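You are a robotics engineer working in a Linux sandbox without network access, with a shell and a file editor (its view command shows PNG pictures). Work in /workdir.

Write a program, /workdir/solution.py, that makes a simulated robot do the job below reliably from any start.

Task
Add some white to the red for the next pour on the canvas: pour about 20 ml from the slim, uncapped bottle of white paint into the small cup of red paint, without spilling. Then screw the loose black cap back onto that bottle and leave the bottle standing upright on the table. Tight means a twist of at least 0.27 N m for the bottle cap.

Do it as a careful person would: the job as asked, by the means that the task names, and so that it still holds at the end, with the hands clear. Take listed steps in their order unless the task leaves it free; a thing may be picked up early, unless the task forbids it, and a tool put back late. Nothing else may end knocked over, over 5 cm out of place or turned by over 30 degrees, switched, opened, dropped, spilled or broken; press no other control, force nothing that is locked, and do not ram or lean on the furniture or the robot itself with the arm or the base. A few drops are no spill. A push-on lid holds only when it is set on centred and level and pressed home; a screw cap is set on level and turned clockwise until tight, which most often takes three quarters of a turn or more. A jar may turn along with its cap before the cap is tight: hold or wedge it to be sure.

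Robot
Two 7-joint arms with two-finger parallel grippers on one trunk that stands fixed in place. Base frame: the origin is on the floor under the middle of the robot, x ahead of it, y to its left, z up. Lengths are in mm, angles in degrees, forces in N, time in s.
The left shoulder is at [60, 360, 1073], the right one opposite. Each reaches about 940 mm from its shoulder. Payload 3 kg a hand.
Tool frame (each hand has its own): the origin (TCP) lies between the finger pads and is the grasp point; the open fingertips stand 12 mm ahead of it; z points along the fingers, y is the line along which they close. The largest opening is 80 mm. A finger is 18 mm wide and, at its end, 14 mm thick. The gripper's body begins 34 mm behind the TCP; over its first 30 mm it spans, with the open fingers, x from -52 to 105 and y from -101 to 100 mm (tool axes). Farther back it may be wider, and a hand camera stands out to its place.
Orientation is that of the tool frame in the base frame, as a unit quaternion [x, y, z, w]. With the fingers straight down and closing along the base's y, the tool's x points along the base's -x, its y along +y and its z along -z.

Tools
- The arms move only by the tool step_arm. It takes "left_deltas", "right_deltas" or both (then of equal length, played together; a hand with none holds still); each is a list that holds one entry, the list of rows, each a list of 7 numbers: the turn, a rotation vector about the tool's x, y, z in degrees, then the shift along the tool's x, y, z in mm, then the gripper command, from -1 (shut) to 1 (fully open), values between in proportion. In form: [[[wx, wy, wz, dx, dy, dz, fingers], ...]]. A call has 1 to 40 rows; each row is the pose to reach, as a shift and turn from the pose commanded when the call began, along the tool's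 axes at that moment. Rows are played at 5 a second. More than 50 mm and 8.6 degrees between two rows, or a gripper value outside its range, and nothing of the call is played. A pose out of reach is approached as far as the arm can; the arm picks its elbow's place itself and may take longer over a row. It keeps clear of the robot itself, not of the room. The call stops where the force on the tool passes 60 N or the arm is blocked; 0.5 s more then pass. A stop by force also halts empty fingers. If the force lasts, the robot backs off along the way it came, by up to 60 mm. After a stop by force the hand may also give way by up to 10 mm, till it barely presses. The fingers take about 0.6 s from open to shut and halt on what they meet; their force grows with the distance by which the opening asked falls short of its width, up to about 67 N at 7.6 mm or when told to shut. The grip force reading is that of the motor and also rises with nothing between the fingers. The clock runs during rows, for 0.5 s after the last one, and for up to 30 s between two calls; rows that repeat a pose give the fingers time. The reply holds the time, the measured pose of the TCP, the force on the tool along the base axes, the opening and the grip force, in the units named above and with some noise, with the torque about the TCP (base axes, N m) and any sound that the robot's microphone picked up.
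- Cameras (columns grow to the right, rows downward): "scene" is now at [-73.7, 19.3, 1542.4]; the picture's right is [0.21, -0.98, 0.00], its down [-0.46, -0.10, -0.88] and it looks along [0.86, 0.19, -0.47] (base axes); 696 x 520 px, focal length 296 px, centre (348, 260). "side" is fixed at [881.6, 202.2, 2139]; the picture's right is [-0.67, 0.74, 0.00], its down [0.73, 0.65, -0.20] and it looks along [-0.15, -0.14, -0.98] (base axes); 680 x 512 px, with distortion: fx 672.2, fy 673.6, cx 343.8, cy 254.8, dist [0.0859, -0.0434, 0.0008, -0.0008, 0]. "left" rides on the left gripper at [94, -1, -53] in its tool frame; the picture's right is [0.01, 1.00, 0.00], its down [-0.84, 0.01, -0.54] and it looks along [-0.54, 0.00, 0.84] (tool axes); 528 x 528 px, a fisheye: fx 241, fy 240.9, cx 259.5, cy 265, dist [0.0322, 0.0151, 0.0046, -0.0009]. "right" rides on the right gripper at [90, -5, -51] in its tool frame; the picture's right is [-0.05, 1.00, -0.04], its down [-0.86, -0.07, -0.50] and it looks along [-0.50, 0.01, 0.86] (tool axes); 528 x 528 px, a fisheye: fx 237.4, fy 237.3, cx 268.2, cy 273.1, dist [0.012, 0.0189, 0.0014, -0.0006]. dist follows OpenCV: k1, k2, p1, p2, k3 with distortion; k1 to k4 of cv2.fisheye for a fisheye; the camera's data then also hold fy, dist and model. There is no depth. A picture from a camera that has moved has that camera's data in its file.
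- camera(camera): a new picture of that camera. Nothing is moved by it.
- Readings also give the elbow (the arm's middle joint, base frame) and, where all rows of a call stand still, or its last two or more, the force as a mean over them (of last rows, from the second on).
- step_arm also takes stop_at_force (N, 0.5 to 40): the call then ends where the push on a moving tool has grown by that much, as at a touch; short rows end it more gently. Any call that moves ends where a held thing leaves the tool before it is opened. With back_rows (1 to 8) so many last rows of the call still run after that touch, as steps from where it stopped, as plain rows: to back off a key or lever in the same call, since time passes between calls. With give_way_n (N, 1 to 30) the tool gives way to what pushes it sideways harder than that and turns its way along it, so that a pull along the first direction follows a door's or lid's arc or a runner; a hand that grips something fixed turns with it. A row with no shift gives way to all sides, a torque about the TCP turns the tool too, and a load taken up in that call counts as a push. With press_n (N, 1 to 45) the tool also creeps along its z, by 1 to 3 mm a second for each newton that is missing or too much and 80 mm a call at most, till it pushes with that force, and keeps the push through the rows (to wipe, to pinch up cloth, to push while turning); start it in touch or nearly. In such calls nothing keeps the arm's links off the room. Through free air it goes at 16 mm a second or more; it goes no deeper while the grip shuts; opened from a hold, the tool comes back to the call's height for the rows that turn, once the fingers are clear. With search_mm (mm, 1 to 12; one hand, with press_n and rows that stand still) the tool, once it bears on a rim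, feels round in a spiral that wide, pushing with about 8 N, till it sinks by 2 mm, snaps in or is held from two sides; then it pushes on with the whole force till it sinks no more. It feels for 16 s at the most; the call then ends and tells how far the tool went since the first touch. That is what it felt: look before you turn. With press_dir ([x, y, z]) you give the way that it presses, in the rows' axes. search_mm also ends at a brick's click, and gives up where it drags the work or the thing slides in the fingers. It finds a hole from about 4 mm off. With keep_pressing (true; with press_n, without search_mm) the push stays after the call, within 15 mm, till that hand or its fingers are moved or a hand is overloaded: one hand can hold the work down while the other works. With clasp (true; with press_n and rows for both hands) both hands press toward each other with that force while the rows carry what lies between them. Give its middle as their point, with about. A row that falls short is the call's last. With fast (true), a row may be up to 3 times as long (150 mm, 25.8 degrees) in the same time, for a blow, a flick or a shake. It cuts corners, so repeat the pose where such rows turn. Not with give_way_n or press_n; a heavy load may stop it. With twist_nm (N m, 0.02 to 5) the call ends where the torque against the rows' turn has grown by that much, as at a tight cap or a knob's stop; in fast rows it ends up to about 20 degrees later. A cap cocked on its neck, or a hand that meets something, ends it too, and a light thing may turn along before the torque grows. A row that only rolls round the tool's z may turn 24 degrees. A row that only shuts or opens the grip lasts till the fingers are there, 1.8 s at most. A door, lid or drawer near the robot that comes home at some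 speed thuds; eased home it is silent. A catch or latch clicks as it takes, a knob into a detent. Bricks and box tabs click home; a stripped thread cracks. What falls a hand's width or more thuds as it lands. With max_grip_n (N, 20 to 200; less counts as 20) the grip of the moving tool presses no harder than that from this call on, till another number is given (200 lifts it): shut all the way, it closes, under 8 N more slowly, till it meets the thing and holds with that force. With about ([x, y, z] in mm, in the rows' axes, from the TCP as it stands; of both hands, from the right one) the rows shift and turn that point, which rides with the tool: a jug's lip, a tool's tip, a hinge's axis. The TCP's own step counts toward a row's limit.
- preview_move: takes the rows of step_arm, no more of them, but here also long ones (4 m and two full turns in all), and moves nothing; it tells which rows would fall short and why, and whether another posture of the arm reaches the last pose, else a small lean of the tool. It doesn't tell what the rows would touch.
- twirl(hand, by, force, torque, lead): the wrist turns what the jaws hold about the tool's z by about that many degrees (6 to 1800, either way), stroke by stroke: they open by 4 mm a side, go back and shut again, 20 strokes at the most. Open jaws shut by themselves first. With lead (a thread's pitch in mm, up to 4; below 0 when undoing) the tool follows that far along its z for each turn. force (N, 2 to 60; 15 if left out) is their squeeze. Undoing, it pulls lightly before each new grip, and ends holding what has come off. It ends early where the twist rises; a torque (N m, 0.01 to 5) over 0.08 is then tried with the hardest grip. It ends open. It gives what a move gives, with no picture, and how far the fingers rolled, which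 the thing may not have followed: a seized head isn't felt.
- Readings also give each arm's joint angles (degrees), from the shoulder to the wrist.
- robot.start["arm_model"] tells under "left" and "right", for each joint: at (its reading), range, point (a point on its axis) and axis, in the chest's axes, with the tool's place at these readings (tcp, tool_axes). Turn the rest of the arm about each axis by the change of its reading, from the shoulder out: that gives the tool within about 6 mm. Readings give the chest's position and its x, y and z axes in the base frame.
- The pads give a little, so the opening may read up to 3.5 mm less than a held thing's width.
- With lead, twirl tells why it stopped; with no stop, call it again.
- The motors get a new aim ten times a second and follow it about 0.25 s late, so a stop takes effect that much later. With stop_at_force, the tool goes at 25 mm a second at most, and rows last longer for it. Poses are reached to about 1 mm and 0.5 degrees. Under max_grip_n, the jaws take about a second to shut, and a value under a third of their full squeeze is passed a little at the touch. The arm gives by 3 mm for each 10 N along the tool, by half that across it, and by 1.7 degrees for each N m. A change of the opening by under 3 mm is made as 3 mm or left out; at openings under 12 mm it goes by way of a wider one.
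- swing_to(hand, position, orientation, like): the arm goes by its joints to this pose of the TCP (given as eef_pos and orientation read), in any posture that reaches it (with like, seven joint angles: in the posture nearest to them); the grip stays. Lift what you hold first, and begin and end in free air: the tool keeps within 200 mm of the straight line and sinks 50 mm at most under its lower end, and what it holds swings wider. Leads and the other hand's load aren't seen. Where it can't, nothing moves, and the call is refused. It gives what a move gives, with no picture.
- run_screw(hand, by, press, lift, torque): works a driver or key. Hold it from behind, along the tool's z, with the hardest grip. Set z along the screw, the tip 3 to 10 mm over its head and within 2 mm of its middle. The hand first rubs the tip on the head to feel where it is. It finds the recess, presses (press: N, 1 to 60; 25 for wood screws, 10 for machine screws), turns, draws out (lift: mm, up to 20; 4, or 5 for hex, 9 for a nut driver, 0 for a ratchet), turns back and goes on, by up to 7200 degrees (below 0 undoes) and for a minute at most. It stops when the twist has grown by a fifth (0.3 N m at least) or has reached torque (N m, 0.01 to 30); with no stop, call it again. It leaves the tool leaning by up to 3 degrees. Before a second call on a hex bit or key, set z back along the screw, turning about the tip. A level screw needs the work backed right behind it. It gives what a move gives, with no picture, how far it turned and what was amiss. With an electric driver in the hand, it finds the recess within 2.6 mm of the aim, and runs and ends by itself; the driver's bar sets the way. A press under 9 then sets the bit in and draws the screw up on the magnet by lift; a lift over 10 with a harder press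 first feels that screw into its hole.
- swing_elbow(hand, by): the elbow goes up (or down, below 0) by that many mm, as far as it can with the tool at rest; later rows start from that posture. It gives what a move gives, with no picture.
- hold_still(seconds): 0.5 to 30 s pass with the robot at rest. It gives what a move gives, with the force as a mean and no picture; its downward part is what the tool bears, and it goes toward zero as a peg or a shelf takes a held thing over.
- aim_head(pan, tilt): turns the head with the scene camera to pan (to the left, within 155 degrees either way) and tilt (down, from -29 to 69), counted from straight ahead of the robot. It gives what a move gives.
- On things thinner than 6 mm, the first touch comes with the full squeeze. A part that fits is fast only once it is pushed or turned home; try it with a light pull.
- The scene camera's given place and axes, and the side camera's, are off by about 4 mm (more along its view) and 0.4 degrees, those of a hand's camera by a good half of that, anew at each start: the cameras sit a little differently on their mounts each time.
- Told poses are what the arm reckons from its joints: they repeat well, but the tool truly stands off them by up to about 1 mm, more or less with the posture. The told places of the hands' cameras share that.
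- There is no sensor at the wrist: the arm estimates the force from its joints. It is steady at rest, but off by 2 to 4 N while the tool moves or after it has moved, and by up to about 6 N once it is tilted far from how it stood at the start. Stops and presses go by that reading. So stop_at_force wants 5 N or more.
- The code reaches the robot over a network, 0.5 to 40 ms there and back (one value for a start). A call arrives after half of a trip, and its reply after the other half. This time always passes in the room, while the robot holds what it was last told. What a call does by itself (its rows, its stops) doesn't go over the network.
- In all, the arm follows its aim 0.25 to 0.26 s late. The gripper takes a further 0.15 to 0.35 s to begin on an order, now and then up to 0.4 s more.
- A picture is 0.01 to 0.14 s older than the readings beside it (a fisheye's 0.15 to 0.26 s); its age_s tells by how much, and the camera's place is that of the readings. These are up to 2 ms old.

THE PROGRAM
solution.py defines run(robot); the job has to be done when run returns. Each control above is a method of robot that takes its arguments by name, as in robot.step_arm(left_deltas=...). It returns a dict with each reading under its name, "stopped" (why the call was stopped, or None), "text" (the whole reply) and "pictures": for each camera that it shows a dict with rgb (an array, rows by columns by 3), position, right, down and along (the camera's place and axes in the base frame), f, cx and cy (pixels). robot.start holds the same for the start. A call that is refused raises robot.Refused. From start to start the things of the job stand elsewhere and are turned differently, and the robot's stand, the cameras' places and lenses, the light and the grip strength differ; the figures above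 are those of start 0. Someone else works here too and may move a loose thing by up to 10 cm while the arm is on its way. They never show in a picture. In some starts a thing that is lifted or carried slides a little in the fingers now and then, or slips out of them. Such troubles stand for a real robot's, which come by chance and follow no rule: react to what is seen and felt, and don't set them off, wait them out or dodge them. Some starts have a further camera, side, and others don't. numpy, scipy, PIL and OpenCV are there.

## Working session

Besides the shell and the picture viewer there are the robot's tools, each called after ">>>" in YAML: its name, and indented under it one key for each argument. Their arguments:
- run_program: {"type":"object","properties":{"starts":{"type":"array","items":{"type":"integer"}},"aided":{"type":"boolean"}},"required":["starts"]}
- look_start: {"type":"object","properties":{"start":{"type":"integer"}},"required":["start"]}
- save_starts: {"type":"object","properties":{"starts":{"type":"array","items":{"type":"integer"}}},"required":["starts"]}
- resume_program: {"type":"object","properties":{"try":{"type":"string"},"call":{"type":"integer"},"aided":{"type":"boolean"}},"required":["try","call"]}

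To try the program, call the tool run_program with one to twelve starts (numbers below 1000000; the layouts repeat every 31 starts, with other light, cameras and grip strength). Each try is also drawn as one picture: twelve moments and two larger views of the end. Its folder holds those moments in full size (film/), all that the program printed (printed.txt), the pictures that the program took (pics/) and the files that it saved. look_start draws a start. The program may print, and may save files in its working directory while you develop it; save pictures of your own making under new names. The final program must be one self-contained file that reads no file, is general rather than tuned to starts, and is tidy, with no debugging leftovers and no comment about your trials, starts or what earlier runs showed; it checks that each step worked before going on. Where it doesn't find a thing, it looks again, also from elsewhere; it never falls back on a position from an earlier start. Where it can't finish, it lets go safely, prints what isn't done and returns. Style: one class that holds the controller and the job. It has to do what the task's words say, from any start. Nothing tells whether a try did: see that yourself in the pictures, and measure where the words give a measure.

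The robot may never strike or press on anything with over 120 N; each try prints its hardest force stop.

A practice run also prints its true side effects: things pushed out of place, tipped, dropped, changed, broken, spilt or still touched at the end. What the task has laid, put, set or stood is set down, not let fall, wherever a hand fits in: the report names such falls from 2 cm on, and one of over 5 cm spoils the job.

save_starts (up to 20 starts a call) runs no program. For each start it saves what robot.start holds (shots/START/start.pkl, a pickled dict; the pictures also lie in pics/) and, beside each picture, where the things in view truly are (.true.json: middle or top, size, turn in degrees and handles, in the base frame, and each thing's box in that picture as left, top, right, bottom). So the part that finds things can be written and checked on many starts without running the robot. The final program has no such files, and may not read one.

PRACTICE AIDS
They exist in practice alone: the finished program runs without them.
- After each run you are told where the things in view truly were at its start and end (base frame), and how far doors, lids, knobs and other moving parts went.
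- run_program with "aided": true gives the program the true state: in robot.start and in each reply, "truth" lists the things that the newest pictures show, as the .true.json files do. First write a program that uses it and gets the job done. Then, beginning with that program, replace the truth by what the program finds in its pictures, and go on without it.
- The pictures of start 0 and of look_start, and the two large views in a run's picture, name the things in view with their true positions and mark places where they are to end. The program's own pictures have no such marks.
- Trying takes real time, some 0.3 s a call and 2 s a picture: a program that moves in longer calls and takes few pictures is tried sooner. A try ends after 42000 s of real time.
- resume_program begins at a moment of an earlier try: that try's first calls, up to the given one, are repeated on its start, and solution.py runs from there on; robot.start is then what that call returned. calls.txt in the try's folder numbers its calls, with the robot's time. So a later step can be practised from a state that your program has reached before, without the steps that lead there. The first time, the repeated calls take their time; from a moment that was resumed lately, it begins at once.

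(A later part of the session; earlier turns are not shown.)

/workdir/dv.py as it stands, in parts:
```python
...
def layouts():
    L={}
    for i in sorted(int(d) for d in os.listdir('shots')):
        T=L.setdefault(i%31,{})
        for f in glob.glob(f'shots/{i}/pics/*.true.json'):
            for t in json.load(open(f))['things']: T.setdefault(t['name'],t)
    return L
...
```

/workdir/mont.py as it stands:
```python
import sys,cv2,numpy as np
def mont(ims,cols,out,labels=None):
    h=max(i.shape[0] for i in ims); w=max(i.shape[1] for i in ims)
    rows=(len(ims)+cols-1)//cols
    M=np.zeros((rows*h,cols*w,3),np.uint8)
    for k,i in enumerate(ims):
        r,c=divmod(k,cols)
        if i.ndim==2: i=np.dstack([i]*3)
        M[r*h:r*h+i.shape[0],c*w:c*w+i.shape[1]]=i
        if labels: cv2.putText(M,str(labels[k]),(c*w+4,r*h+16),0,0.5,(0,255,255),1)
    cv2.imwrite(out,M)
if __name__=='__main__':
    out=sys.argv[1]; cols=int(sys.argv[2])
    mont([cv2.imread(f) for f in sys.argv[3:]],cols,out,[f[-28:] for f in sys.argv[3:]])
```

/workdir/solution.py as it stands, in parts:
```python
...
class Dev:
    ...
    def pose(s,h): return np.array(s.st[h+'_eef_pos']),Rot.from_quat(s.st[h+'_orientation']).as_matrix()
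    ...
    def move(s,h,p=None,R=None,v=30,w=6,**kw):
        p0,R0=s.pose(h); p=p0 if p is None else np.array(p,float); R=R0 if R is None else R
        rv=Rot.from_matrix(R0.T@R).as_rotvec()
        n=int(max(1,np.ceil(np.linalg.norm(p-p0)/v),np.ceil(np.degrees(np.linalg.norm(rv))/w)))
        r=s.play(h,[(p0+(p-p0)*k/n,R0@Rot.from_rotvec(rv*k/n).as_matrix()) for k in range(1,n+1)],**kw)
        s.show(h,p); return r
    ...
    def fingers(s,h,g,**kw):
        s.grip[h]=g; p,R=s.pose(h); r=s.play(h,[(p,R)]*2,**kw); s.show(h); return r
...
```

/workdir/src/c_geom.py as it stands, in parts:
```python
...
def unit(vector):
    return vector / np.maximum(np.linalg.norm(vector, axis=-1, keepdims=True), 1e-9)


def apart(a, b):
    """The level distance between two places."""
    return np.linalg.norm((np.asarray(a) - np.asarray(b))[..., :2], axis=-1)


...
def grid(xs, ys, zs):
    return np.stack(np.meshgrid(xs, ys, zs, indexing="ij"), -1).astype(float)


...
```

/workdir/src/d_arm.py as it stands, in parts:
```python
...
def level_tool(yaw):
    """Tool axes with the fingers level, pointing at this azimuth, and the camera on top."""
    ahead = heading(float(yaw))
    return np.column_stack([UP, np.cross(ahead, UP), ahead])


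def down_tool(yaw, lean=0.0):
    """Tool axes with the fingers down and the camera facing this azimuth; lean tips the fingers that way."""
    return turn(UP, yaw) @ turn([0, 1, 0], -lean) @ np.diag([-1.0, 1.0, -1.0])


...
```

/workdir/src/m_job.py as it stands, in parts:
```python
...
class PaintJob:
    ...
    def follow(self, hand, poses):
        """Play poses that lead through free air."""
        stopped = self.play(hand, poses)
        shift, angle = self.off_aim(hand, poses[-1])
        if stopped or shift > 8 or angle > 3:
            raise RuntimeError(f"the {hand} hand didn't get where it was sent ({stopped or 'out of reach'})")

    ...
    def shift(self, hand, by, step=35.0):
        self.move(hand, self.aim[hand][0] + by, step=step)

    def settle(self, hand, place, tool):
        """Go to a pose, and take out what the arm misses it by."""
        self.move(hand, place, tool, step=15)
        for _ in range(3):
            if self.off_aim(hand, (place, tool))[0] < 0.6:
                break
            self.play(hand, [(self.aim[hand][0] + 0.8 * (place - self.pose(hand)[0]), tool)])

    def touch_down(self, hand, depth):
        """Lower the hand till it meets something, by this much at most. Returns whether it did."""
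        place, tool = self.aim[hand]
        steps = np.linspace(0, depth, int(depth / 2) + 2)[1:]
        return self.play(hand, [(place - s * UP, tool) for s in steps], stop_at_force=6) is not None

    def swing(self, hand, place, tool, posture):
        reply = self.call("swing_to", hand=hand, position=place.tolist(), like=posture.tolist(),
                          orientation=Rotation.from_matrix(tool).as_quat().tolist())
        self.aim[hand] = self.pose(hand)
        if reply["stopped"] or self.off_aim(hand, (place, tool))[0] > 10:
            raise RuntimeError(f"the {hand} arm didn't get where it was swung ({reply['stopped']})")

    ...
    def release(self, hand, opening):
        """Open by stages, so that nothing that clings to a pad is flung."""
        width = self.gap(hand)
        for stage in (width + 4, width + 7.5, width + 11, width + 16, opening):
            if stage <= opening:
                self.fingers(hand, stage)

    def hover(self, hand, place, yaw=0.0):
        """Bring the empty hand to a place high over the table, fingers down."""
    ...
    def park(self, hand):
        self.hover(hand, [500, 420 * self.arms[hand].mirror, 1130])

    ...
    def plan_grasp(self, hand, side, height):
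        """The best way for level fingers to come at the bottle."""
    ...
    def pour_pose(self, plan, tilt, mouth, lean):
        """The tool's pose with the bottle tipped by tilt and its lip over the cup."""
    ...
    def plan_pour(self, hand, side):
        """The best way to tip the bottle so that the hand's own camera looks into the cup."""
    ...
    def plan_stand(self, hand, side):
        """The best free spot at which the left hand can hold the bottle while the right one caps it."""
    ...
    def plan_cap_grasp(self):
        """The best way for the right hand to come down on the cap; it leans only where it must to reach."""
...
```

View /workdir/v/a.png

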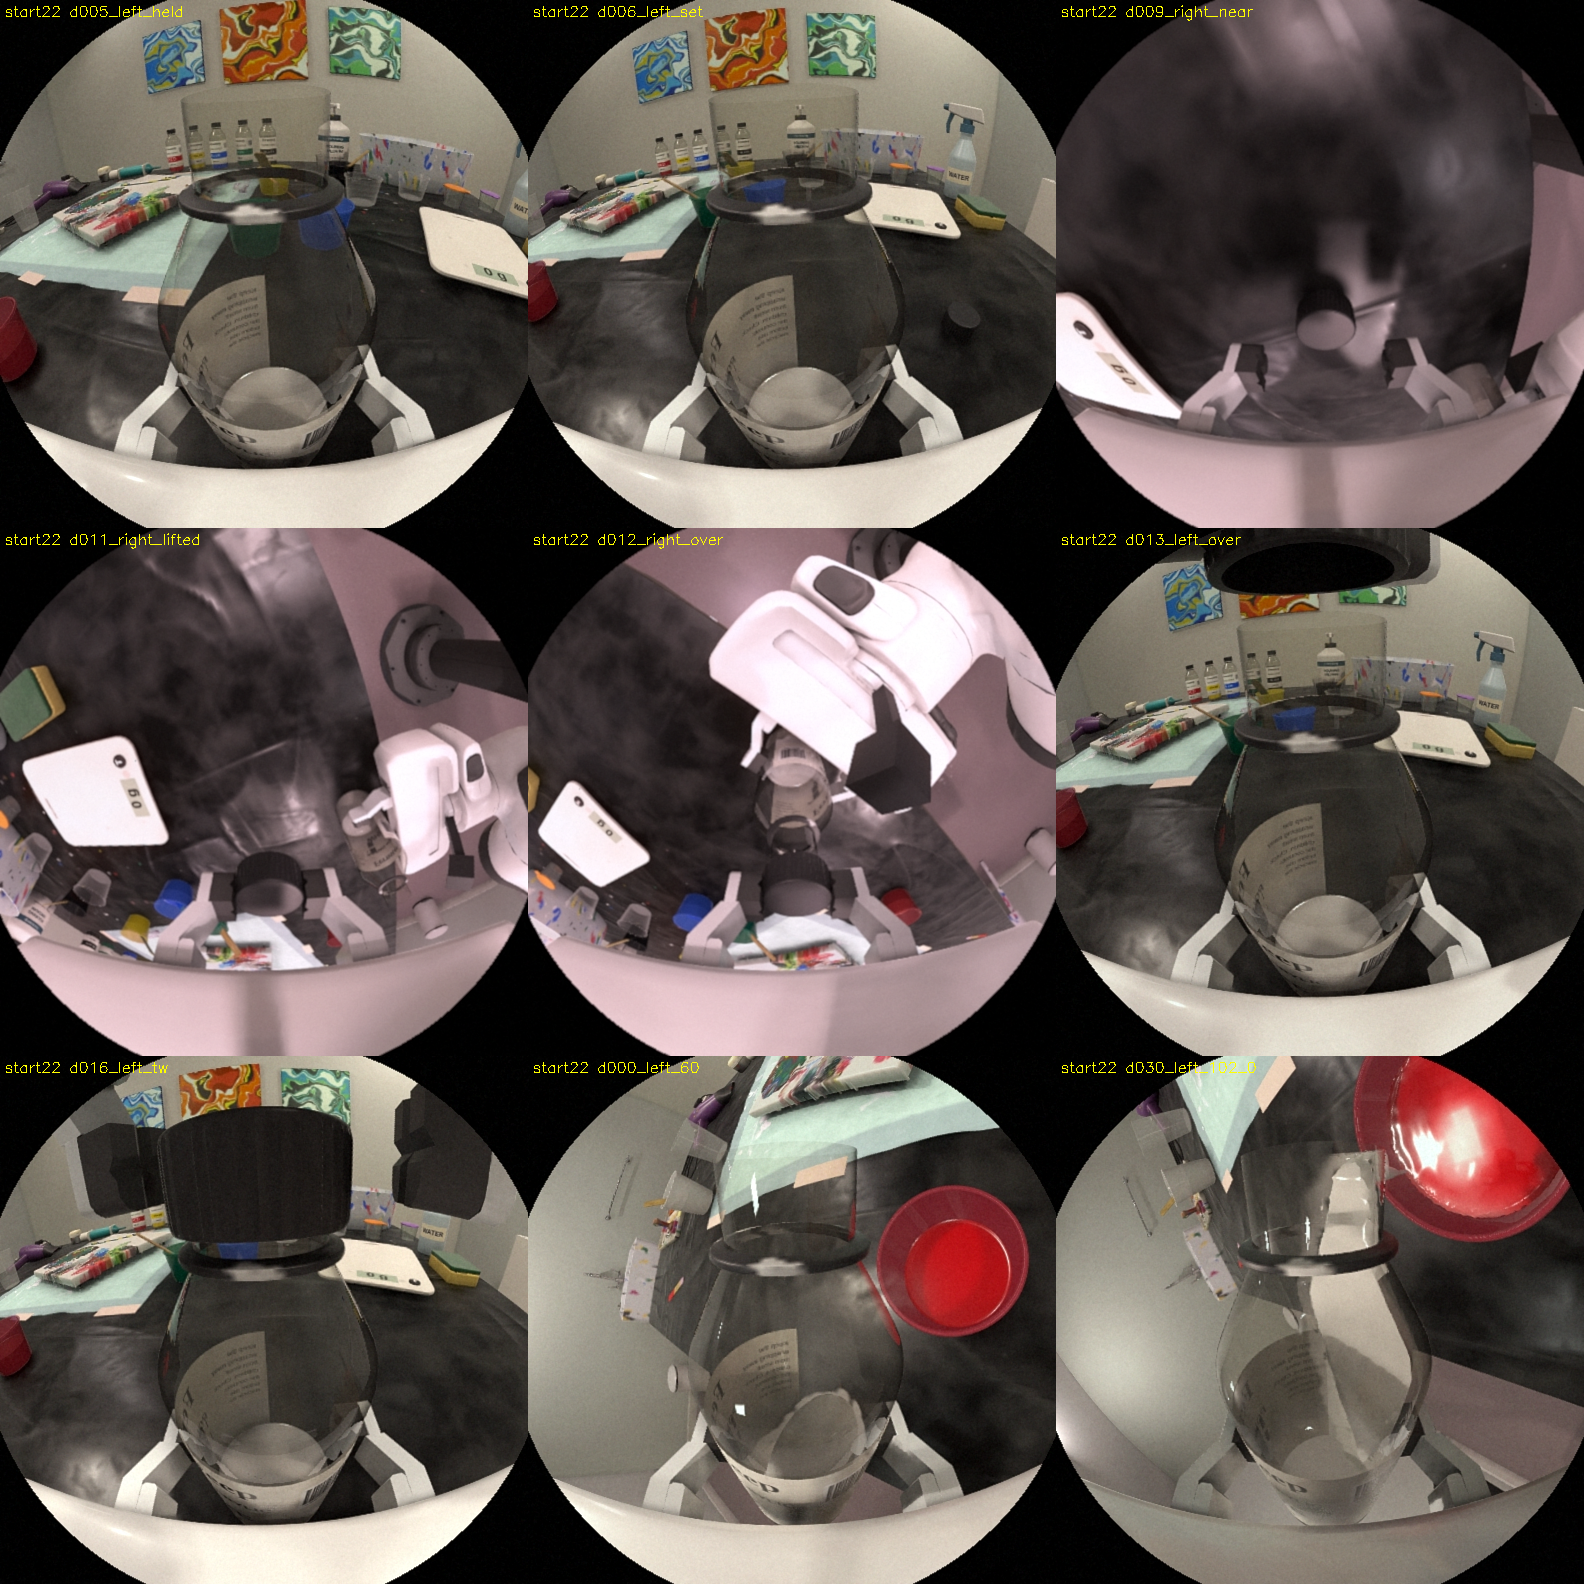

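```bash
cd /workdir && mkdir -p dev && cat > dev/collect.py <<'EOF'


import pickle, traceback
class Collect(PaintJob):
    def __init__(s, robot):
        s.T = {}; s.ncall = 0; s.meta = []; s.logf = open('log.txt', 'w'); s.tag = ''
        super().__init__(robot)
        s.upd(robot.start)
    def upd(s, r):
        seen = []
        for t in r.get('truth', []) or []:
            s.T[t['name']] = t; seen.append(t['name'])
        return seen
    def log(s, *a):
        with np.printoptions(precision=1, suppress=True, linewidth=200):
            print(s.ncall, s.state['time_s'], *a, file=s.logf, flush=True)
    def call(s, control, **kw):
        r = super().call(control, **kw); s.ncall += 1
        ex = [l for l in r['text'].split('\n') if l and not l.startswith(('left', 'right', 'chest', 'head', 'time'))]
        if ex and control != 'camera': s.log(control, ex)
        return r
    def pic(s, cam, tag):
        r = s.call('camera', camera=cam); seen = s.upd(r)
        s.meta.append(dict(n=s.ncall, cam=cam, tag=tag, truth=dict(s.T), seen=seen,
                           st={k: v for k, v in s.state.items() if k not in ('pictures', 'truth', 'text', 'arm_model')}))
        pickle.dump(s.meta, open('meta.pkl', 'wb'))
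        ft = lambda t: np.array([*t['centre'][:2], s.table], float)
        names = dict(bottle='white paint bottle', cup='red paint cup', cap='bottle cap')
        if s.table is None and names['cup'] in s.T: s.table = float(s.T[names['cup']]['foot_top_z'][0])
        for k, n in names.items():
            if n in s.T and s.table is not None: setattr(s, k, ft(s.T[n]))
        s.log(cam, tag, s.pose(cam)[0] if cam in HANDS else '', s.gap(cam) if cam in HANDS else '',
              [(k, s.T[n]['centre'], s.T[n]['tilt']) for k, n in names.items() if n in seen])
    def go(s):
        s.call('aim_head', pan=4, tilt=40)
        s.hover('left', (600, 290, 1100)); s.hover('right', (600, -230, 1080))
        for c in ('scene', 'left', 'right'): s.pic(c, 'survey')
        s.hover('right', (720, -200, 1050)); s.pic('right', 'survey2')
        s.hover('left', (700, 160, 1070)); s.pic('left', 'survey2')
        s.park('left'); s.hover('right', (660, -40, 1080)); s.pic('right', 'survey3')
        s.park('right'); s.pic('scene', 'survey3')
        s.clutter = [(*t['centre'][:2], s.table + 95, 45) for n, t in s.T.items() if n in ('green paint cup', 'blue paint cup')]
        s.log(list(s.T), s.clutter)
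        s.free_spots = grid(np.arange(690, 830, 15), np.arange(-200, 200, 15), [s.table]).reshape(-1, 3)
        h = 'left'
        for attempt in range(3):
            plans = {side: s.plan_grasp(h, side, GRIP_HEIGHT) for side in (1, -1)}
            side = 1 if plans[1].merit > 3 or plans[1].merit > plans[-1].merit else -1
            p = plans[side]; s.log('grasp', side, p)
            R = level_tool(p.yaw); b0 = s.bottle
            pre = lambda back: s.bottle + GRIP_HEIGHT * UP - back * R[:, 2]
            s.swing(h, pre(STAND_OFF) + 150 * UP, R, p.posture); s.pic(h, 'up')
            if apart(b0, s.bottle) > 15: continue
            s.move(h, pre(STAND_OFF), R); s.pic(h, 'pre')
            if apart(b0, s.bottle) > 15: s.shift(h, 150 * UP); continue
            s.move(h, pre(45), R, step=20); s.pic(h, 'pre2')
            if apart(b0, s.bottle) > 15: s.shift(h, 150 * UP); continue
            s.move(h, pre(0), R, step=15); s.pic(h, 'at')
            if apart(b0, s.bottle) > 15: s.shift(h, -STAND_OFF * R[:, 2]); s.shift(h, 150 * UP); continue
            break
        s.fingers(h, 0); s.pic(h, 'held'); s.holder = h
        s.shift(h, 15 * UP, step=8); s.pic(h, 'lift15')
        s.shift(h, 100 * UP, step=20); s.pic(h, 'lifted')
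        if s.gap(h) < 30: raise RuntimeError('lost')
        pp = s.plan_pour(h, side); s.log('pour', pp); mouth = np.array([BOTTLE_HEIGHT - GRIP_HEIGHT, 0, 0])
        s.move(h, *s.pour_pose(pp, 0, mouth, 0), step=30); s.pic(h, 'tilt0'); s.pic('scene', 'tilt0')
        pp = s.plan_pour(h, side); s.move(h, *s.pour_pose(pp, 0, mouth, 0), step=30)
        s.follow(h, [s.pour_pose(pp, t, mouth, 0) for t in range(6, 61, 6)]); s.pic(h, 'tilt60')
        s.follow(h, [s.pour_pose(pp, t, mouth, 0) for t in range(54, -1, -6)]); s.pic(h, 'tilt0b')
        sp = s.plan_stand(h, side); s.log('stand', sp); R = level_tool(sp.yaw)
        s.move(h, sp.spot + (GRIP_HEIGHT + 90) * UP, R, step=30); s.pic(h, 'overspot')
        s.move(h, sp.spot + (GRIP_HEIGHT + 14) * UP, R, step=25); s.pic(h, 'nearspot')
        s.log(s.touch_down(h, 20)); s.pic(h, 'set')
        r = 'right'
        s.hover(r, (s.cap[0] - 50, s.cap[1] - 50, s.table + 250)); s.pic(r, 'far')
        for attempt in range(3):
            cp = s.plan_cap_grasp(); s.log('cap', cp); Rr = down_tool(cp.yaw, cp.lean); k0 = s.cap
            s.move(r, s.aim[r][0], Rr, swing=8)
            s.move(r, s.cap + 120 * UP, Rr); s.pic(r, 'mid')
            if apart(k0, s.cap) > 15: continue
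            s.opening[r] = 56; s.move(r, s.cap + 45 * UP, Rr); s.pic(r, 'near')
            if apart(k0, s.cap) > 15: s.shift(r, 75 * UP); continue
            s.settle(r, s.cap + 16 * UP, Rr); s.pic(r, 'at')
            if apart(k0, s.cap) > 15: s.shift(r, 105 * UP); continue
            break
        s.fingers(r, 0, max_grip_n=30); s.pic(r, 'held')
        s.shift(r, 100 * UP); s.pic(r, 'lifted')
        s.move(r, s.bottle + unit(s.cap - s.bottle) * 110 + 205 * UP, down_tool(cp.yaw))
        Rr = down_tool(45); s.move(r, s.bottle + 200 * UP, Rr); s.pic(r, 'above')
        if s.gap(r) < 15: raise RuntimeError('lost cap')
        off = s.pose(r)[0] - s.cap; off[2] = 0
        s.settle(r, s.bottle + off + 170 * UP, Rr); s.pic(r, 'over'); s.pic(h, 'over')
        s.log(s.touch_down(r, 22)); s.pic(h, 'touch'); s.pic(r, 'touch')
        s.call('twirl', hand=r, by=720, force=20, torque=TIGHT, lead=3); s.aim[r] = s.pose(r); s.pic(h, 'tw'); s.pic(r, 'tw')
        s.fingers(r, 56); s.shift(r, 70 * UP); s.pic(h, 'capped'); s.park(r)
        s.release(h, 80); s.pic(h, 'open'); s.shift(h, -STAND_OFF * R[:, 2], step=20); s.pic(h, 'end')

def run(robot):
    j = Collect(robot)
    try: j.go()
    except Exception: traceback.print_exc(limit=-3); j.log(traceback.format_exc())
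EOF
cat src/*.py dev/collect.py > solution.py && python3 -c "import solution" && python3 -c "
from dv import *
L=layouts(); print(set(n for l in L.values() for n in l))"
```

```text
{'bottle cap', 'green paint cup', 'red paint cup', 'white paint bottle', 'green-tipped stir stick', 'scale tare button'}
```

>>> run_program:
  starts: [0,2,3,4,6,7,8,10,11,12,13,14]
  aided: true

```text
start 0: the program ran to its end; ended at 52 s after 46 calls; force stops 0; side effects: bottle white is still touched; picture: runs/011_start0/film.png
truly, at the start (base frame, mm): white paint bottle middle [876.0, 222.0, 881.0], turned -102.0 degrees; red paint cup middle [675.0, 129.0, 831.0], turned 165.0 degrees; bottle cap middle [799.0, -122.0, 812.0], turned -59.0 degrees; scale tare button middle [944.0, -165.0, 823.0], slid to -0.0 (shut 0.0, open 2.0)
truly, at the end (base frame, mm): white paint bottle middle [692.0, -199.0, 881.0], turned -124.0 degrees; red paint cup middle [675.0, 129.0, 831.0], turned 165.0 degrees; bottle cap middle [799.0, -122.0, 812.0], turned -59.0 degrees; scale tare button middle [944.0, -165.0, 823.0], slid to -0.0 (shut 0.0, open 2.0); sponge middle [960.0, -279.0, 821.0]; scale middle [1026.0, -105.0, 813.0], turned -86.0 degrees; green-tipped stir stick middle [933.0, 130.0, 852.0], turned 171.0 degrees; green paint cup middle [957.0, 126.0, 831.0], turned -31.0 degrees; spray bottle trigger middle [1160.0, -289.0, 971.0], turned to -0.0 degrees (shut 0.0, open 20.0); blue-tipped stir stick middle [1040.0, 83.0, 850.0], turned -162.0 degrees
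truly, parts that move: scale tare button slides from 0 (shut) to 2 (open) mm: -0 at the start, -0 to -0 on the way, -0 at the end; spray bottle trigger turns from 0 (shut) to 20 (open) degrees: -0 at the start, -0 to -0 on the way, -0 at the end
Traceback (most recent call last):
  File "solution.py", line 560, in go
    s.move(r, s.aim[r][0], Rr, swing=8)
    ~~~~~~^^^^^^^^^^^^^^^^^^^^^^^^^^^^^
  File "solution.py", line 321, in move
    self.follow(hand, self.line(hand, place, tool, step, swing))
    ~~~~~~~~~~~^^^^^^^^^^^^^^^^^^^^^^^^^^^^^^^^^^^^^^^^^^^^^^^^^
  File "solution.py", line 318, in follow
    raise RuntimeError(f"the {hand} hand didn't get where it was sent ({stopped or 'out of reach'})")
RuntimeError: the right hand didn't get where it was sent (out of reach)

start 2: the program ran to its end; ended at 108 s after 83 calls; force stops 0; side effects: none; picture: runs/011_start2/film.png
truly, at the start (base frame, mm): white paint bottle middle [828.0, 34.0, 879.0], turned 110.0 degrees; red paint cup middle [752.0, 157.0, 829.0], turned -95.0 degrees; bottle cap middle [745.0, -256.0, 811.0], turned -66.0 degrees
truly, at the end (base frame, mm): white paint bottle middle [735.0, -20.0, 879.0], turned 83.0 degrees; red paint cup middle [752.0, 157.0, 829.0], turned -95.0 degrees; bottle cap middle [735.0, -20.0, 951.0], turned 17.0 degrees; green-tipped stir stick middle [935.0, -32.0, 851.0], turned 124.0 degrees; green paint cup middle [948.0, -52.0, 829.0], turned -78.0 degrees; scale tare button middle [885.0, -324.0, 822.0], slid to -0.0 (shut 0.0, open 2.0); blue-tipped stir stick middle [1029.0, 0.0, 848.0], turned -142.0 degrees; blue paint cup middle [1046.0, 14.0, 829.0], turned -38.0 degrees; scale middle [980.0, -285.0, 812.0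], turned -101.0 degrees
truly, parts that move: scale tare button slides from 0 (shut) to 2 (open) mm: -0 at the start, -0 to -0 on the way, -0 at the end; spray bottle trigger turns from 0 (shut) to 20 (open) degrees: -0 at the start, -0 to -0 on the way, -0 at the end; orange pot lid turns from 0 (shut) to 130 (open) degrees: -0 at the start, -0 to -0 on the way, -0 at the end

start 3: the program ran to its end; ended at 58 s after 55 calls; force stops 0; side effects: bottle white is still touched; picture: runs/011_start3/film.png
truly, at the start (base frame, mm): white paint bottle middle [762.0, -169.0, 870.0], turned -5.0 degrees; red paint cup middle [869.0, -4.0, 820.0], turned -41.0 degrees
truly, at the end (base frame, mm): white paint bottle middle [735.0, -21.0, 870.0], turned 1.0 degrees; red paint cup middle [869.0, -4.0, 820.0], turned -41.0 degrees; bottle cap middle [790.0, -240.0, 802.0], turned -100.0 degrees; scale tare button middle [927.0, -316.0, 813.0], slid to -0.0 (shut 0.0, open 2.0); sponge middle [917.0, -411.0, 810.0]; scale middle [1002.0, -246.0, 802.0], turned -80.0 degrees; green paint cup middle [1062.0, -3.0, 820.0], turned -122.0 degrees; green-tipped stir stick middle [1066.0, 20.0, 841.0], turned 80.0 degrees; spray bottle trigger middle [1096.0, -454.0, 960.0], turned to -0.0 degrees (shut 0.0, open 20.0); blue-tipped stir stick middle [1132.0, -78.0, 839.0], turned -146.0 degrees; blue paint cup middle [1149.0, -66.0, 820.0], turned -42.0 degrees; water spray bottle middle [1118.0, -472.0, 898.0], turned -40.0 degrees; orange pot lid middle [1166.0, -396.0, 835.0], turned to -0.0 degrees (shut 0.0, open 130.0); orange-lidded pot middle [1168.0, -396.0, 814.0], turned -100.0 degrees; clear mixing cup middle [1222.0, -178.0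, 820.0], turned -103.0 degrees
truly, parts that move: scale tare button slides from 0 (shut) to 2 (open) mm: -0 at the start, -0 to -0 on the way, -0 at the end; spray bottle trigger turns from 0 (shut) to 20 (open) degrees: -0 at the start, -0 to -0 on the way, -0 at the end; orange pot lid turns from 0 (shut) to 130 (open) degrees: -0 at the start, -0 to -0 on the way, -0 at the end
Traceback (most recent call last):
  File "solution.py", line 324, in shift
    self.move(hand, self.aim[hand][0] + by, step=step)
    ~~~~~~~~~^^^^^^^^^^^^^^^^^^^^^^^^^^^^^^^^^^^^^^^^^
  File "solution.py", line 321, in move
    self.follow(hand, self.line(hand, place, tool, step, swing))
    ~~~~~~~~~~~^^^^^^^^^^^^^^^^^^^^^^^^^^^^^^^^^^^^^^^^^^^^^^^^^
  File "solution.py", line 318, in follow
    raise RuntimeError(f"the {hand} hand didn't get where it was sent ({stopped or 'out of reach'})")
RuntimeError: the right hand didn't get where it was sent (stopped in row 5 (right hand): the held thing left the tool; the commanded pose is now the measured one)

start 4: the program ran to its end; ended at 52 s after 44 calls; force stops 0; side effects: bottle white is still touched; picture: runs/011_start4/film.png
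truly, at the start (base frame, mm): white paint bottle middle [759.0, 28.0, 880.0], turned 160.0 degrees; red paint cup middle [885.0, 422.0, 830.0], turned -152.0 degrees
truly, at the end (base frame, mm): white paint bottle middle [689.0, 11.0, 880.0], turned 160.0 degrees; red paint cup middle [885.0, 422.0, 830.0], turned -152.0 degrees; bottle cap middle [868.0, -77.0, 811.0], turned -57.0 degrees; scale tare button middle [1002.0, 29.0, 822.0], slid to -0.0 (shut 0.0, open 2.0); sponge middle [1114.0, -204.0, 820.0]; green paint cup middle [1006.0, 240.0, 830.0], turned -133.0 degrees; scale middle [1102.0, 9.0, 812.0], turned -134.0 degrees; green-tipped stir stick middle [1015.0, 263.0, 851.0], turned 69.0 degrees
truly, parts that move: scale tare button slides from 0 (shut) to 2 (open) mm: -0 at the start, -0 to -0 on the way, -0 at the end
Traceback (most recent call last):
  File "solution.py", line 362, in hover
    self.move(hand, place, tool, step=45, swing=8)
    ~~~~~~~~~^^^^^^^^^^^^^^^^^^^^^^^^^^^^^^^^^^^^^
  File "solution.py", line 321, in move
    self.follow(hand, self.line(hand, place, tool, step, swing))
    ~~~~~~~~~~~^^^^^^^^^^^^^^^^^^^^^^^^^^^^^^^^^^^^^^^^^^^^^^^^^
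  File "solution.py", line 318, in follow
    raise RuntimeError(f"the {hand} hand didn't get where it was sent ({stopped or 'out of reach'})")
RuntimeError: the right hand didn't get where it was sent (out of reach)

start 6: the program ran to its end; ended at 118 s after 80 calls; force stops 0; side effects: none; picture: runs/011_start6/film.png
truly, at the start (base frame, mm): white paint bottle middle [757.0, 182.0, 883.0], turned 3.0 degrees; red paint cup middle [781.0, 342.0, 833.0], turned -62.0 degrees
truly, at the end (base frame, mm): white paint bottle middle [690.0, 53.0, 883.0], turned -3.0 degrees; red paint cup middle [781.0, 342.0, 833.0], turned -62.0 degrees; bottle cap middle [690.0, 53.0, 955.0], turned -64.0 degrees; green-tipped stir stick middle [936.0, 95.0, 855.0], turned 123.0 degrees; green paint cup middle [949.0, 75.0, 833.0], turned -79.0 degrees; scale tare button middle [978.0, -159.0, 826.0], slid to -0.0 (shut 0.0, open 2.0); scale middle [1017.0, -65.0, 816.0], turned -55.0 degrees
truly, parts that move: scale tare button slides from 0 (shut) to 2 (open) mm: -0 at the start, -0 to -0 on the way, -0 at the end; spray bottle trigger turns from 0 (shut) to 20 (open) degrees: -0 at the start, -0 to -0 on the way, -0 at the end

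start 7: the program ran to its end; ended at 115 s after 80 calls; force stops 0; side effects: none; picture: runs/011_start7/film.png
truly, at the start (base frame, mm): white paint bottle middle [716.0, -233.0, 870.0], turned 72.0 degrees; red paint cup middle [903.0, 112.0, 819.0], turned -150.0 degrees
truly, at the end (base frame, mm): white paint bottle middle [721.0, -4.0, 870.0], turned 88.0 degrees; red paint cup middle [903.0, 112.0, 819.0], turned -150.0 degrees; bottle cap middle [721.0, -4.0, 942.0], turned -36.0 degrees; green-tipped stir stick middle [989.0, 15.0, 841.0], turned 161.0 degrees; green paint cup middle [1012.0, 7.0, 819.0], turned -40.0 degrees; scale tare button middle [971.0, -263.0, 812.0], slid to -0.0 (shut 0.0, open 2.0)
truly, parts that move: scale tare button slides from 0 (shut) to 2 (open) mm: -0 at the start, -0 to -0 on the way, -0 at the end; spray bottle trigger turns from 0 (shut) to 20 (open) degrees: -0 at the start, -0 to -0 on the way, -0 at the end; orange pot lid turns from 0 (shut) to 130 (open) degrees: -0 at the start, -0 to -0 on the way, -0 at the end

start 8: the program ran to its end; ended at 121 s after 83 calls; force stops 0; side effects: none; picture: runs/011_start8/film.png
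truly, at the start (base frame, mm): white paint bottle middle [818.0, -37.0, 885.0], turned 143.0 degrees; red paint cup middle [742.0, 174.0, 835.0], turned 57.0 degrees; bottle cap middle [811.0, -190.0, 817.0], turned -116.0 degrees
truly, at the end (base frame, mm): white paint bottle middle [735.0, 0.0, 885.0], turned 147.0 degrees; red paint cup middle [742.0, 174.0, 835.0], turned 57.0 degrees; bottle cap middle [735.0, 0.0, 957.0], turned -169.0 degrees; green paint cup middle [984.0, 82.0, 835.0], turned -113.0 degrees; green-tipped stir stick middle [985.0, 105.0, 857.0], turned 89.0 degrees; blue-tipped stir stick middle [1088.0, 65.0, 854.0], turned 164.0 degrees
truly, parts that move: scale tare button slides from 0 (shut) to 2 (open) mm: -0 at the start, -0 to -0 on the way, -0 at the end; spray bottle trigger turns from 0 (shut) to 20 (open) degrees: -0 at the start, -0 to -0 on the way, -0 at the end

start 10: the program ran to its end; ended at 127 s after 84 calls; force stops 0; side effects: none; picture: runs/011_start10/film.png
truly, at the start (base frame, mm): white paint bottle middle [669.0, -193.0, 868.0], turned -106.0 degrees; red paint cup middle [818.0, 386.0, 818.0], turned -105.0 degrees; bottle cap middle [769.0, -160.0, 800.0], turned -33.0 degrees
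truly, at the end (base frame, mm): white paint bottle middle [707.0, 25.0, 868.0], turned -91.0 degrees; red paint cup middle [818.0, 386.0, 818.0], turned -105.0 degrees; bottle cap middle [707.0, 25.0, 940.0], turned -112.0 degrees; green paint cup middle [912.0, 125.0, 818.0], turned -95.0 degrees; green-tipped stir stick middle [905.0, 148.0, 840.0], turned 107.0 degrees; scale tare button middle [935.0, -199.0, 811.0], slid to -0.0 (shut 0.0, open 2.0); scale middle [1019.0, -142.0, 801.0], turned -88.0 degrees
truly, parts that move: scale tare button slides from 0 (shut) to 2 (open) mm: -0 at the start, -0 to -0 on the way, -0 at the end; spray bottle trigger turns from 0 (shut) to 20 (open) degrees: -0 at the start, -0 to -0 on the way, -0 at the end

start 11: the program ran to its end; ended at 117 s after 80 calls; force stops 0; side effects: none; picture: runs/011_start11/film.png
truly, at the start (base frame, mm): white paint bottle middle [710.0, 51.0, 871.0], turned 130.0 degrees; red paint cup middle [793.0, 80.0, 821.0], turned 126.0 degrees; bottle cap middle [765.0, -193.0, 803.0], turned -153.0 degrees; scale tare button middle [883.0, -123.0, 814.0], slid to -0.0 (shut 0.0, open 2.0)
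truly, at the end (base frame, mm): white paint bottle middle [724.0, -16.0, 871.0], turned 124.0 degrees; red paint cup middle [793.0, 80.0, 821.0], turned 126.0 degrees; bottle cap middle [724.0, -16.0, 943.0], turned 136.0 degrees; scale tare button middle [883.0, -123.0, 814.0], slid to -0.0 (shut 0.0, open 2.0); green-tipped stir stick middle [932.0, 86.0, 842.0], turned 110.0 degrees; green paint cup middle [940.0, 63.0, 821.0], turned -92.0 degrees; scale middle [984.0, -135.0, 804.0], turned -129.0 degrees; blue-tipped stir stick middle [1067.0, 8.0, 840.0], turned 133.0 degrees
truly, parts that move: scale tare button slides from 0 (shut) to 2 (open) mm: -0 at the start, -0 to -0 on the way, -0 at the end; spray bottle trigger turns from 0 (shut) to 20 (open) degrees: -0 at the start, -0 to -0 on the way, -0 at the end; orange pot lid turns from 0 (shut) to 130 (open) degrees: -0 at the start, -0 to -0 on the way, -0 at the end

start 12: the program ran to its end; ended at 121 s after 86 calls; force stops 0; side effects: bottle white tipped; picture: runs/011_start12/film.png
truly, at the start (base frame, mm): white paint bottle middle [808.0, 111.0, 875.0], turned -19.0 degrees; red paint cup middle [765.0, 22.0, 824.0], turned -166.0 degrees
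truly, at the end (base frame, mm): white paint bottle middle [760.0, -65.0, 25.0], turned -144.0 degrees; red paint cup middle [765.0, 22.0, 824.0], turned -166.0 degrees; green-tipped stir stick middle [1022.0, 191.0, 846.0], turned 164.0 degrees; green paint cup middle [1045.0, 184.0, 824.0], turned -38.0 degrees
truly, parts that move: scale tare button slides from 0 (shut) to 2 (open) mm: -0 at the start, -0 to -0 on the way, -0 at the end; spray bottle trigger turns from 0 (shut) to 20 (open) degrees: -0 at the start, -0 to -0 on the way, -0 at the end; orange pot lid turns from 0 (shut) to 130 (open) degrees: -0 at the start, -0 to -0 on the way, -0 at the end

start 13: the program ran to its end; ended at 119 s after 86 calls; force stops 0; side effects: none; picture: runs/011_start13/film.png
truly, at the start (base frame, mm): white paint bottle middle [711.0, -131.0, 882.0], turned 157.0 degrees; red paint cup middle [744.0, 317.0, 832.0], turned 140.0 degrees; bottle cap middle [770.0, -233.0, 813.0], turned -151.0 degrees
truly, at the end (base frame, mm): white paint bottle middle [737.0, -21.0, 882.0], turned 168.0 degrees; red paint cup middle [744.0, 317.0, 832.0], turned 140.0 degrees; bottle cap middle [737.0, -21.0, 954.0], turned -71.0 degrees; green-tipped stir stick middle [997.0, -46.0, 853.0], turned 140.0 degrees; green paint cup middle [1015.0, -61.0, 832.0], turned -62.0 degrees; scale tare button middle [916.0, -296.0, 824.0], slid to -0.0 (shut 0.0, open 2.0); scale middle [1007.0, -249.0, 814.0], turned -95.0 degrees; blue-tipped stir stick middle [1082.0, 40.0, 851.0], turned 112.0 degrees; blue paint cup middle [1090.0, 21.0, 832.0], turned -144.0 degrees
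truly, parts that move: scale tare button slides from 0 (shut) to 2 (open) mm: -0 at the start, -0 to -0 on the way, -0 at the end; spray bottle trigger turns from 0 (shut) to 20 (open) degrees: -0 at the start, -0 to -0 on the way, -0 at the end; orange pot lid turns from 0 (shut) to 130 (open) degrees: -0 at the start, -0 to -0 on the way, -0 at the end

start 14: the program ran to its end; ended at 151 s after 86 calls; force stops 0; side effects: none; picture: runs/011_start14/film.png
truly, at the start (base frame, mm): white paint bottle middle [801.0, 96.0, 870.0], turned 90.0 degrees; red paint cup middle [749.0, 210.0, 820.0], turned -146.0 degrees; bottle cap middle [826.0, -101.0, 802.0], turned -135.0 degrees
truly, at the end (base frame, mm): white paint bottle middle [692.0, 40.0, 870.0], turned 57.0 degrees; red paint cup middle [749.0, 210.0, 820.0], turned -146.0 degrees; bottle cap middle [692.0, 40.0, 942.0], turned -169.0 degrees; scale tare button middle [963.0, -125.0, 813.0], slid to -0.0 (shut 0.0, open 2.0); green paint cup middle [982.0, 217.0, 820.0], turned -132.0 degrees; green-tipped stir stick middle [990.0, 239.0, 842.0], turned 69.0 degrees
truly, parts that move: scale tare button slides from 0 (shut) to 2 (open) mm: -0 at the start, -0 to -0 on the way, -0 at the end; spray bottle trigger turns from 0 (shut) to 20 (open) degrees: -0 at the start, -0 to -0 on the way, -0 at the end; orange pot lid turns from 0 (shut) to 130 (open) degrees: -0 at the start, -0 to -0 on the way, -0 at the end
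```

```bash
cd /workdir; cut -c1-200 runs/011_start12/log.txt | tail -42; echo; cut -c1-200 runs/011_start3/log.txt | tail -8;  echo; cut -c1-200 runs/011_start0/log.txt | tail -7; echo; cut -c1-200 runs/011_start14/log.txt | tail -18
```

```text
15 14.9 scene survey3   [('bottle', [808.0, 111.0, 875.0], 0), ('cup', [765.0, 22.0, 824.0], 0)]
15 14.9 ['white paint bottle', 'red paint cup', 'bottle cap', 'scale tare button', 'sponge', 'scale', 'green-tipped stir stick', 'green paint cup'] [(1045.0, 184.0, 893.0, 45)]
15 14.9 grasp -1 namespace(merit=np.float64(25.0), yaw=np.float64(-76.40507016488712), posture=array([-0.2, 41. , -2.7, 89.8, 98.8, 82.6, 48.8]))
17 18.1 left up [ 786.7  198.9 1010.7] 80.0 [('bottle', [808.0, 111.0, 875.0], 0), ('cup', [765.0, 22.0, 824.0], 0), ('cap', [864.0, -120.0, 806.0], 0)]
19 20.1 left pre [786.8 199.  861.5] 80.0 [('bottle', [808.0, 111.0, 875.0], 0), ('cup', [765.0, 22.0, 824.0], 0), ('cap', [864.0, -120.0, 806.0], 0)]
21 21.7 left pre2 [797.9 155.  861.2] 80.0 [('bottle', [808.0, 111.0, 875.0], 0), ('cup', [765.0, 22.0, 824.0], 0), ('cap', [864.0, -120.0, 806.0], 0)]
23 23.5 left at [807.3 110.6 861.3] 80.0 [('bottle', [808.0, 111.0, 875.0], 0), ('cup', [765.0, 22.0, 824.0], 0), ('cap', [864.0, -120.0, 806.0], 0)]
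25 25.4 left held [807.7 111.2 861.2] 52.2 [('bottle', [808.0, 111.0, 875.0], 0), ('cup', [765.0, 22.0, 824.0], 0), ('cap', [864.0, -120.0, 806.0], 0)]
27 26.6 left lift15 [807.6 111.5 875.8] 52.2 [('bottle', [808.0, 111.0, 889.0], 0), ('cup', [765.0, 22.0, 824.0], 0), ('cap', [864.0, -120.0, 806.0], 0)]
29 28.8 left lifted [807.7 110.9 975.8] 52.2 [('bottle', [808.0, 110.0, 989.0], 0), ('cup', [765.0, 22.0, 824.0], 0), ('cap', [864.0, -120.0, 806.0], 0)]
29 28.8 pour namespace(yaw=np.float64(-68.60797059498813), way=np.float64(-118.60797059498813), lift=0, cost=0.25, merit=np.float64(25.0))
31 30.1 left tilt0 [809.2 103.5 950.7] 52.2 [('bottle', [809.0, 103.0, 964.0], 0), ('cup', [765.0, 22.0, 824.0], 0), ('cap', [864.0, -120.0, 806.0], 0)]
32 30.1 scene tilt0   [('bottle', [809.0, 103.0, 964.0], 0), ('cup', [765.0, 22.0, 824.0], 0), ('cap', [864.0, -120.0, 806.0], 0)]
35 33.6 left tilt60 [808.2 102.2 895.3] 52.2 [('bottle', [803.0, 92.0, 902.0], 60), ('cup', [765.0, 22.0, 824.0], 0), ('cap', [864.0, -120.0, 806.0], 0)]
37 36.2 left tilt0b [809.  102.9 950.3] 52.2 [('bottle', [809.0, 103.0, 964.0], 0), ('cup', [765.0, 22.0, 824.0], 0), ('cap', [864.0, -120.0, 806.0], 0)]
37 36.2 stand namespace(spot=array([690.,  85., 798.]), merit=np.float64(25.0), bend=38, yaw=np.float64(-61.57401166720623))
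39 38.3 left overspot [689.8  84.8 951. ] 52.2 [('bottle', [690.0, 84.0, 965.0], 0), ('cup', [765.0, 22.0, 824.0], 0), ('cap', [864.0, -120.0, 806.0], 0)]
41 40.1 left nearspot [689.9  85.3 875.2] 52.2 [('bottle', [690.0, 85.0, 889.0], 0), ('cup', [765.0, 22.0, 824.0], 0), ('cap', [864.0, -120.0, 806.0], 0)]
42 42.7 step_arm ["stopped in row 10 (left hand): the force on the tool changed by as much as was asked; the commanded pose now lies on the row's line, as far along as the tool got"]
42 42.7 True
43 42.7 left set [689.8  85.  861.3] 52.2 [('bottle', [690.0, 84.0, 875.0], 0), ('cup', [765.0, 22.0, 824.0], 0), ('cap', [864.0, -120.0, 806.0], 0)]
45 45.7 right far [ 813.9 -169.1 1048.3] 80.0 [('bottle', [690.0, 85.0, 875.0], 0), ('cup', [765.0, 22.0, 824.0], 0), ('cap', [864.0, -120.0, 806.0], 0)]
45 45.7 cap namespace(merit=np.float64(25.0), yaw=np.float64(16.62729998055422), lean=18)
48 49.5 right mid [ 863.9 -119.7  917.5] 80.0 [('bottle', [690.0, 85.0, 875.0], 0), ('cup', [765.0, 22.0, 824.0], 0), ('cap', [864.0, -120.0, 806.0], 0)]
50 51.0 right near [ 863.7 -119.5  842.7] 56.0 [('bottle', [690.0, 85.0, 875.0], 0), ('cup', [765.0, 22.0, 824.0], 0), ('cap', [864.0, -120.0, 806.0], 0)]
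55 54.5 right at [ 863.8 -119.5  814.5] 56.0 [('bottle', [690.0, 85.0, 875.0], 0), ('cup', [765.0, 22.0, 824.0], 0), ('cap', [864.0, -120.0, 806.0], 0)]
57 56.4 right held [ 863.8 -119.5  814.5] 29.6 [('bottle', [690.0, 85.0, 875.0], 0), ('cup', [765.0, 22.0, 824.0], 0), ('cap', [863.0, -120.0, 806.0], 0)]
59 58.0 right lifted [ 863.6 -119.4  914.2] 29.6 [('bottle', [690.0, 85.0, 875.0], 0), ('cup', [765.0, 22.0, 824.0], 0), ('cap', [863.0, -120.0, 906.0], 0)]
62 62.1 right above [689.4  85.5 997.3] 29.6 [('bottle', [690.0, 85.0, 875.0], 0), ('cup', [765.0, 22.0, 824.0], 0), ('cap', [687.0, 83.0, 989.0], 18)]
67 65.9 right over [693.   88.1 970.6] 29.6 [('bottle', [690.0, 85.0, 875.0], 0), ('cup', [765.0, 22.0, 824.0], 0), ('cap', [691.0, 86.0, 963.0], 18)]
68 65.9 left over [689.7  85.2 861.2] 52.2 [('bottle', [690.0, 85.0, 875.0], 0), ('cup', [765.0, 22.0, 824.0], 0), ('cap', [691.0, 86.0, 962.0], 18)]
69 67.4 step_arm ["stopped in row 4 (right hand): the force on the tool changed by as much as was asked; the commanded pose now lies on the row's line, as far along as the tool got"]
69 67.4 True
70 67.4 left touch [689.2  83.8 861.2] 52.2 [('bottle', [689.0, 84.0, 875.0], 0), ('cup', [765.0, 22.0, 824.0], 0), ('cap', [690.0, 85.0, 953.0], 18)]
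71 67.4 right touch [692.4  87.3 960.6] 29.6 [('bottle', [689.0, 84.0, 875.0], 0), ('cup', [765.0, 22.0, 824.0], 0), ('cap', [690.0, 85.0, 953.0], 18)]
72 106.4 twirl ['fingers rolled: 384.0', 'strokes: 5', 'stopped: the twist at the wrist rose to the torque asked for']
73 106.4 left tw [689.3  84.  861.4] 52.2 [('bottle', [689.0, 84.0, 875.0], 2), ('cup', [765.0, 22.0, 824.0], 0), ('cap', [689.0, 86.0, 947.0], 2)]
74 106.4 right tw [687.8  84.4 958.7] 46.0 [('bottle', [689.0, 84.0, 875.0], 2), ('cup', [765.0, 22.0, 824.0], 0), ('cap', [689.0, 86.0, 947.0], 2)]
77 109.8 left capped [689.2  84.  861.4] 52.2 [('bottle', [689.0, 84.0, 875.0], 2), ('cup', [765.0, 22.0, 824.0], 0), ('cap', [689.0, 86.0, 947.0], 2)]
84 119.3 left open [689.   83.7 861.4] 80.0 [('bottle', [676.0, 82.0, 870.0], 14), ('cup', [765.0, 22.0, 824.0], 0), ('cap', [659.0, 80.0, 940.0], 14)]
85 121.3 step_arm ['heard: thud, thud, thud']
86 121.3 left end [646.6 163.4 861.3] 80.0 [('bottle', [760.0, -64.0, 25.0], 90), ('cup', [765.0, 22.0, 824.0], 0)]

    ~~~~~~~~~^^^^^^^^^^^^^^^^^^^^^^^^^^^^^^^^^^^^^^^^^
  File "solution.py", line 321, in move
    self.follow(hand, self.line(hand, place, tool, step, swing))
    ~~~~~~~~~~~^^^^^^^^^^^^^^^^^^^^^^^^^^^^^^^^^^^^^^^^^^^^^^^^^
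  File "solution.py", line 318, in follow
    raise RuntimeError(f"the {hand} hand didn't get where it was sent ({stopped or 'out of reach'})")
RuntimeError: the right hand didn't get where it was sent (stopped in row 5 (right hand): the held thing left the tool; the commanded pose is now the measured one)


  File "solution.py", line 321, in move
    self.follow(hand, self.line(hand, place, tool, step, swing))
    ~~~~~~~~~~~^^^^^^^^^^^^^^^^^^^^^^^^^^^^^^^^^^^^^^^^^^^^^^^^^
  File "solution.py", line 318, in follow
    raise RuntimeError(f"the {hand} hand didn't get where it was sent ({stopped or 'out of reach'})")
RuntimeError: the right hand didn't get where it was sent (out of reach)


48 50.2 right mid [ 824.5 -101.   912.5] 80.0 [('bottle', [692.0, 40.0, 871.0], 0), ('cup', [749.0, 210.0, 820.0], 0), ('cap', [826.0, -101.0, 802.0], 0)]
50 51.8 right near [ 824.2 -100.8  837.7] 56.1 [('bottle', [692.0, 40.0, 871.0], 0), ('cup', [749.0, 210.0, 820.0], 0), ('cap', [826.0, -101.0, 802.0], 0)]
55 55.0 right at [ 825.8 -100.8  810.5] 56.1 [('bottle', [692.0, 40.0, 871.0], 0), ('cup', [749.0, 210.0, 820.0], 0), ('cap', [826.0, -101.0, 802.0], 0)]
57 57.1 right held [ 825.8 -102.1  810.2] 29.4 [('bottle', [692.0, 40.0, 871.0], 0), ('cup', [749.0, 210.0, 820.0], 0), ('cap', [827.0, -101.0, 802.0], 0)]
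59 58.8 right lifted [ 826.1 -101.7  910.1] 29.4 [('bottle', [692.0, 40.0, 871.0], 0), ('cup', [749.0, 210.0, 820.0], 0), ('cap', [827.0, -101.0, 902.0], 0)]
62 62.2 right above [690.6  39.8 993.2] 29.4 [('bottle', [692.0, 40.0, 871.0], 0), ('cup', [749.0, 210.0, 820.0], 0), ('cap', [690.0, 39.0, 985.0], 10)]
67 65.9 right over [692.9  41.3 965.6] 29.4 [('bottle', [692.0, 40.0, 871.0], 1), ('cup', [749.0, 210.0, 820.0], 0), ('cap', [693.0, 41.0, 957.0], 9)]
68 65.9 left over [690.4  40.  856.7] 50.5 [('bottle', [692.0, 40.0, 871.0], 1), ('cup', [749.0, 210.0, 820.0], 0), ('cap', [693.0, 41.0, 957.0], 9)]
69 67.2 step_arm ["stopped in row 4 (right hand): the force on the tool changed by as much as was asked; the commanded pose now lies on the row's line, as far along as the tool got"]
69 67.2 True
70 67.2 left touch [690.1  39.7 856.7] 50.5 [('bottle', [692.0, 40.0, 871.0], 0), ('cup', [749.0, 210.0, 820.0], 0), ('cap', [693.0, 41.0, 956.0], 9)]
71 67.2 right touch [693.   41.3 964.4] 29.4 [('bottle', [692.0, 40.0, 871.0], 0), ('cup', [749.0, 210.0, 820.0], 0), ('cap', [693.0, 41.0, 956.0], 9)]
72 136.3 twirl ['fingers rolled: 439.0', 'strokes: 8']
73 136.3 left tw [690.8  40.1 856.7] 50.5 [('bottle', [692.0, 40.0, 870.0], 0), ('cup', [749.0, 210.0, 820.0], 0), ('cap', [692.0, 40.0, 942.0], 0)]
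74 136.3 right tw [699.3  43.8 960.4] 45.6 [('bottle', [692.0, 40.0, 870.0], 0), ('cup', [749.0, 210.0, 820.0], 0), ('cap', [692.0, 40.0, 942.0], 0)]
77 139.1 left capped [690.8  40.1 856.7] 50.5 [('bottle', [692.0, 40.0, 870.0], 0), ('cup', [749.0, 210.0, 820.0], 0), ('cap', [692.0, 40.0, 942.0], 0)]
84 149.1 left open [690.8  40.1 856.7] 80.0 [('bottle', [692.0, 40.0, 870.0], 0), ('cup', [749.0, 210.0, 820.0], 0), ('cap', [692.0, 40.0, 942.0], 0)]
86 151.0 left end [601.9  22.8 856.6] 80.0 [('bottle', [692.0, 40.0, 870.0], 0), ('cup', [749.0, 210.0, 820.0], 0), ('cap', [692.0, 40.0, 942.0], 0)]
```

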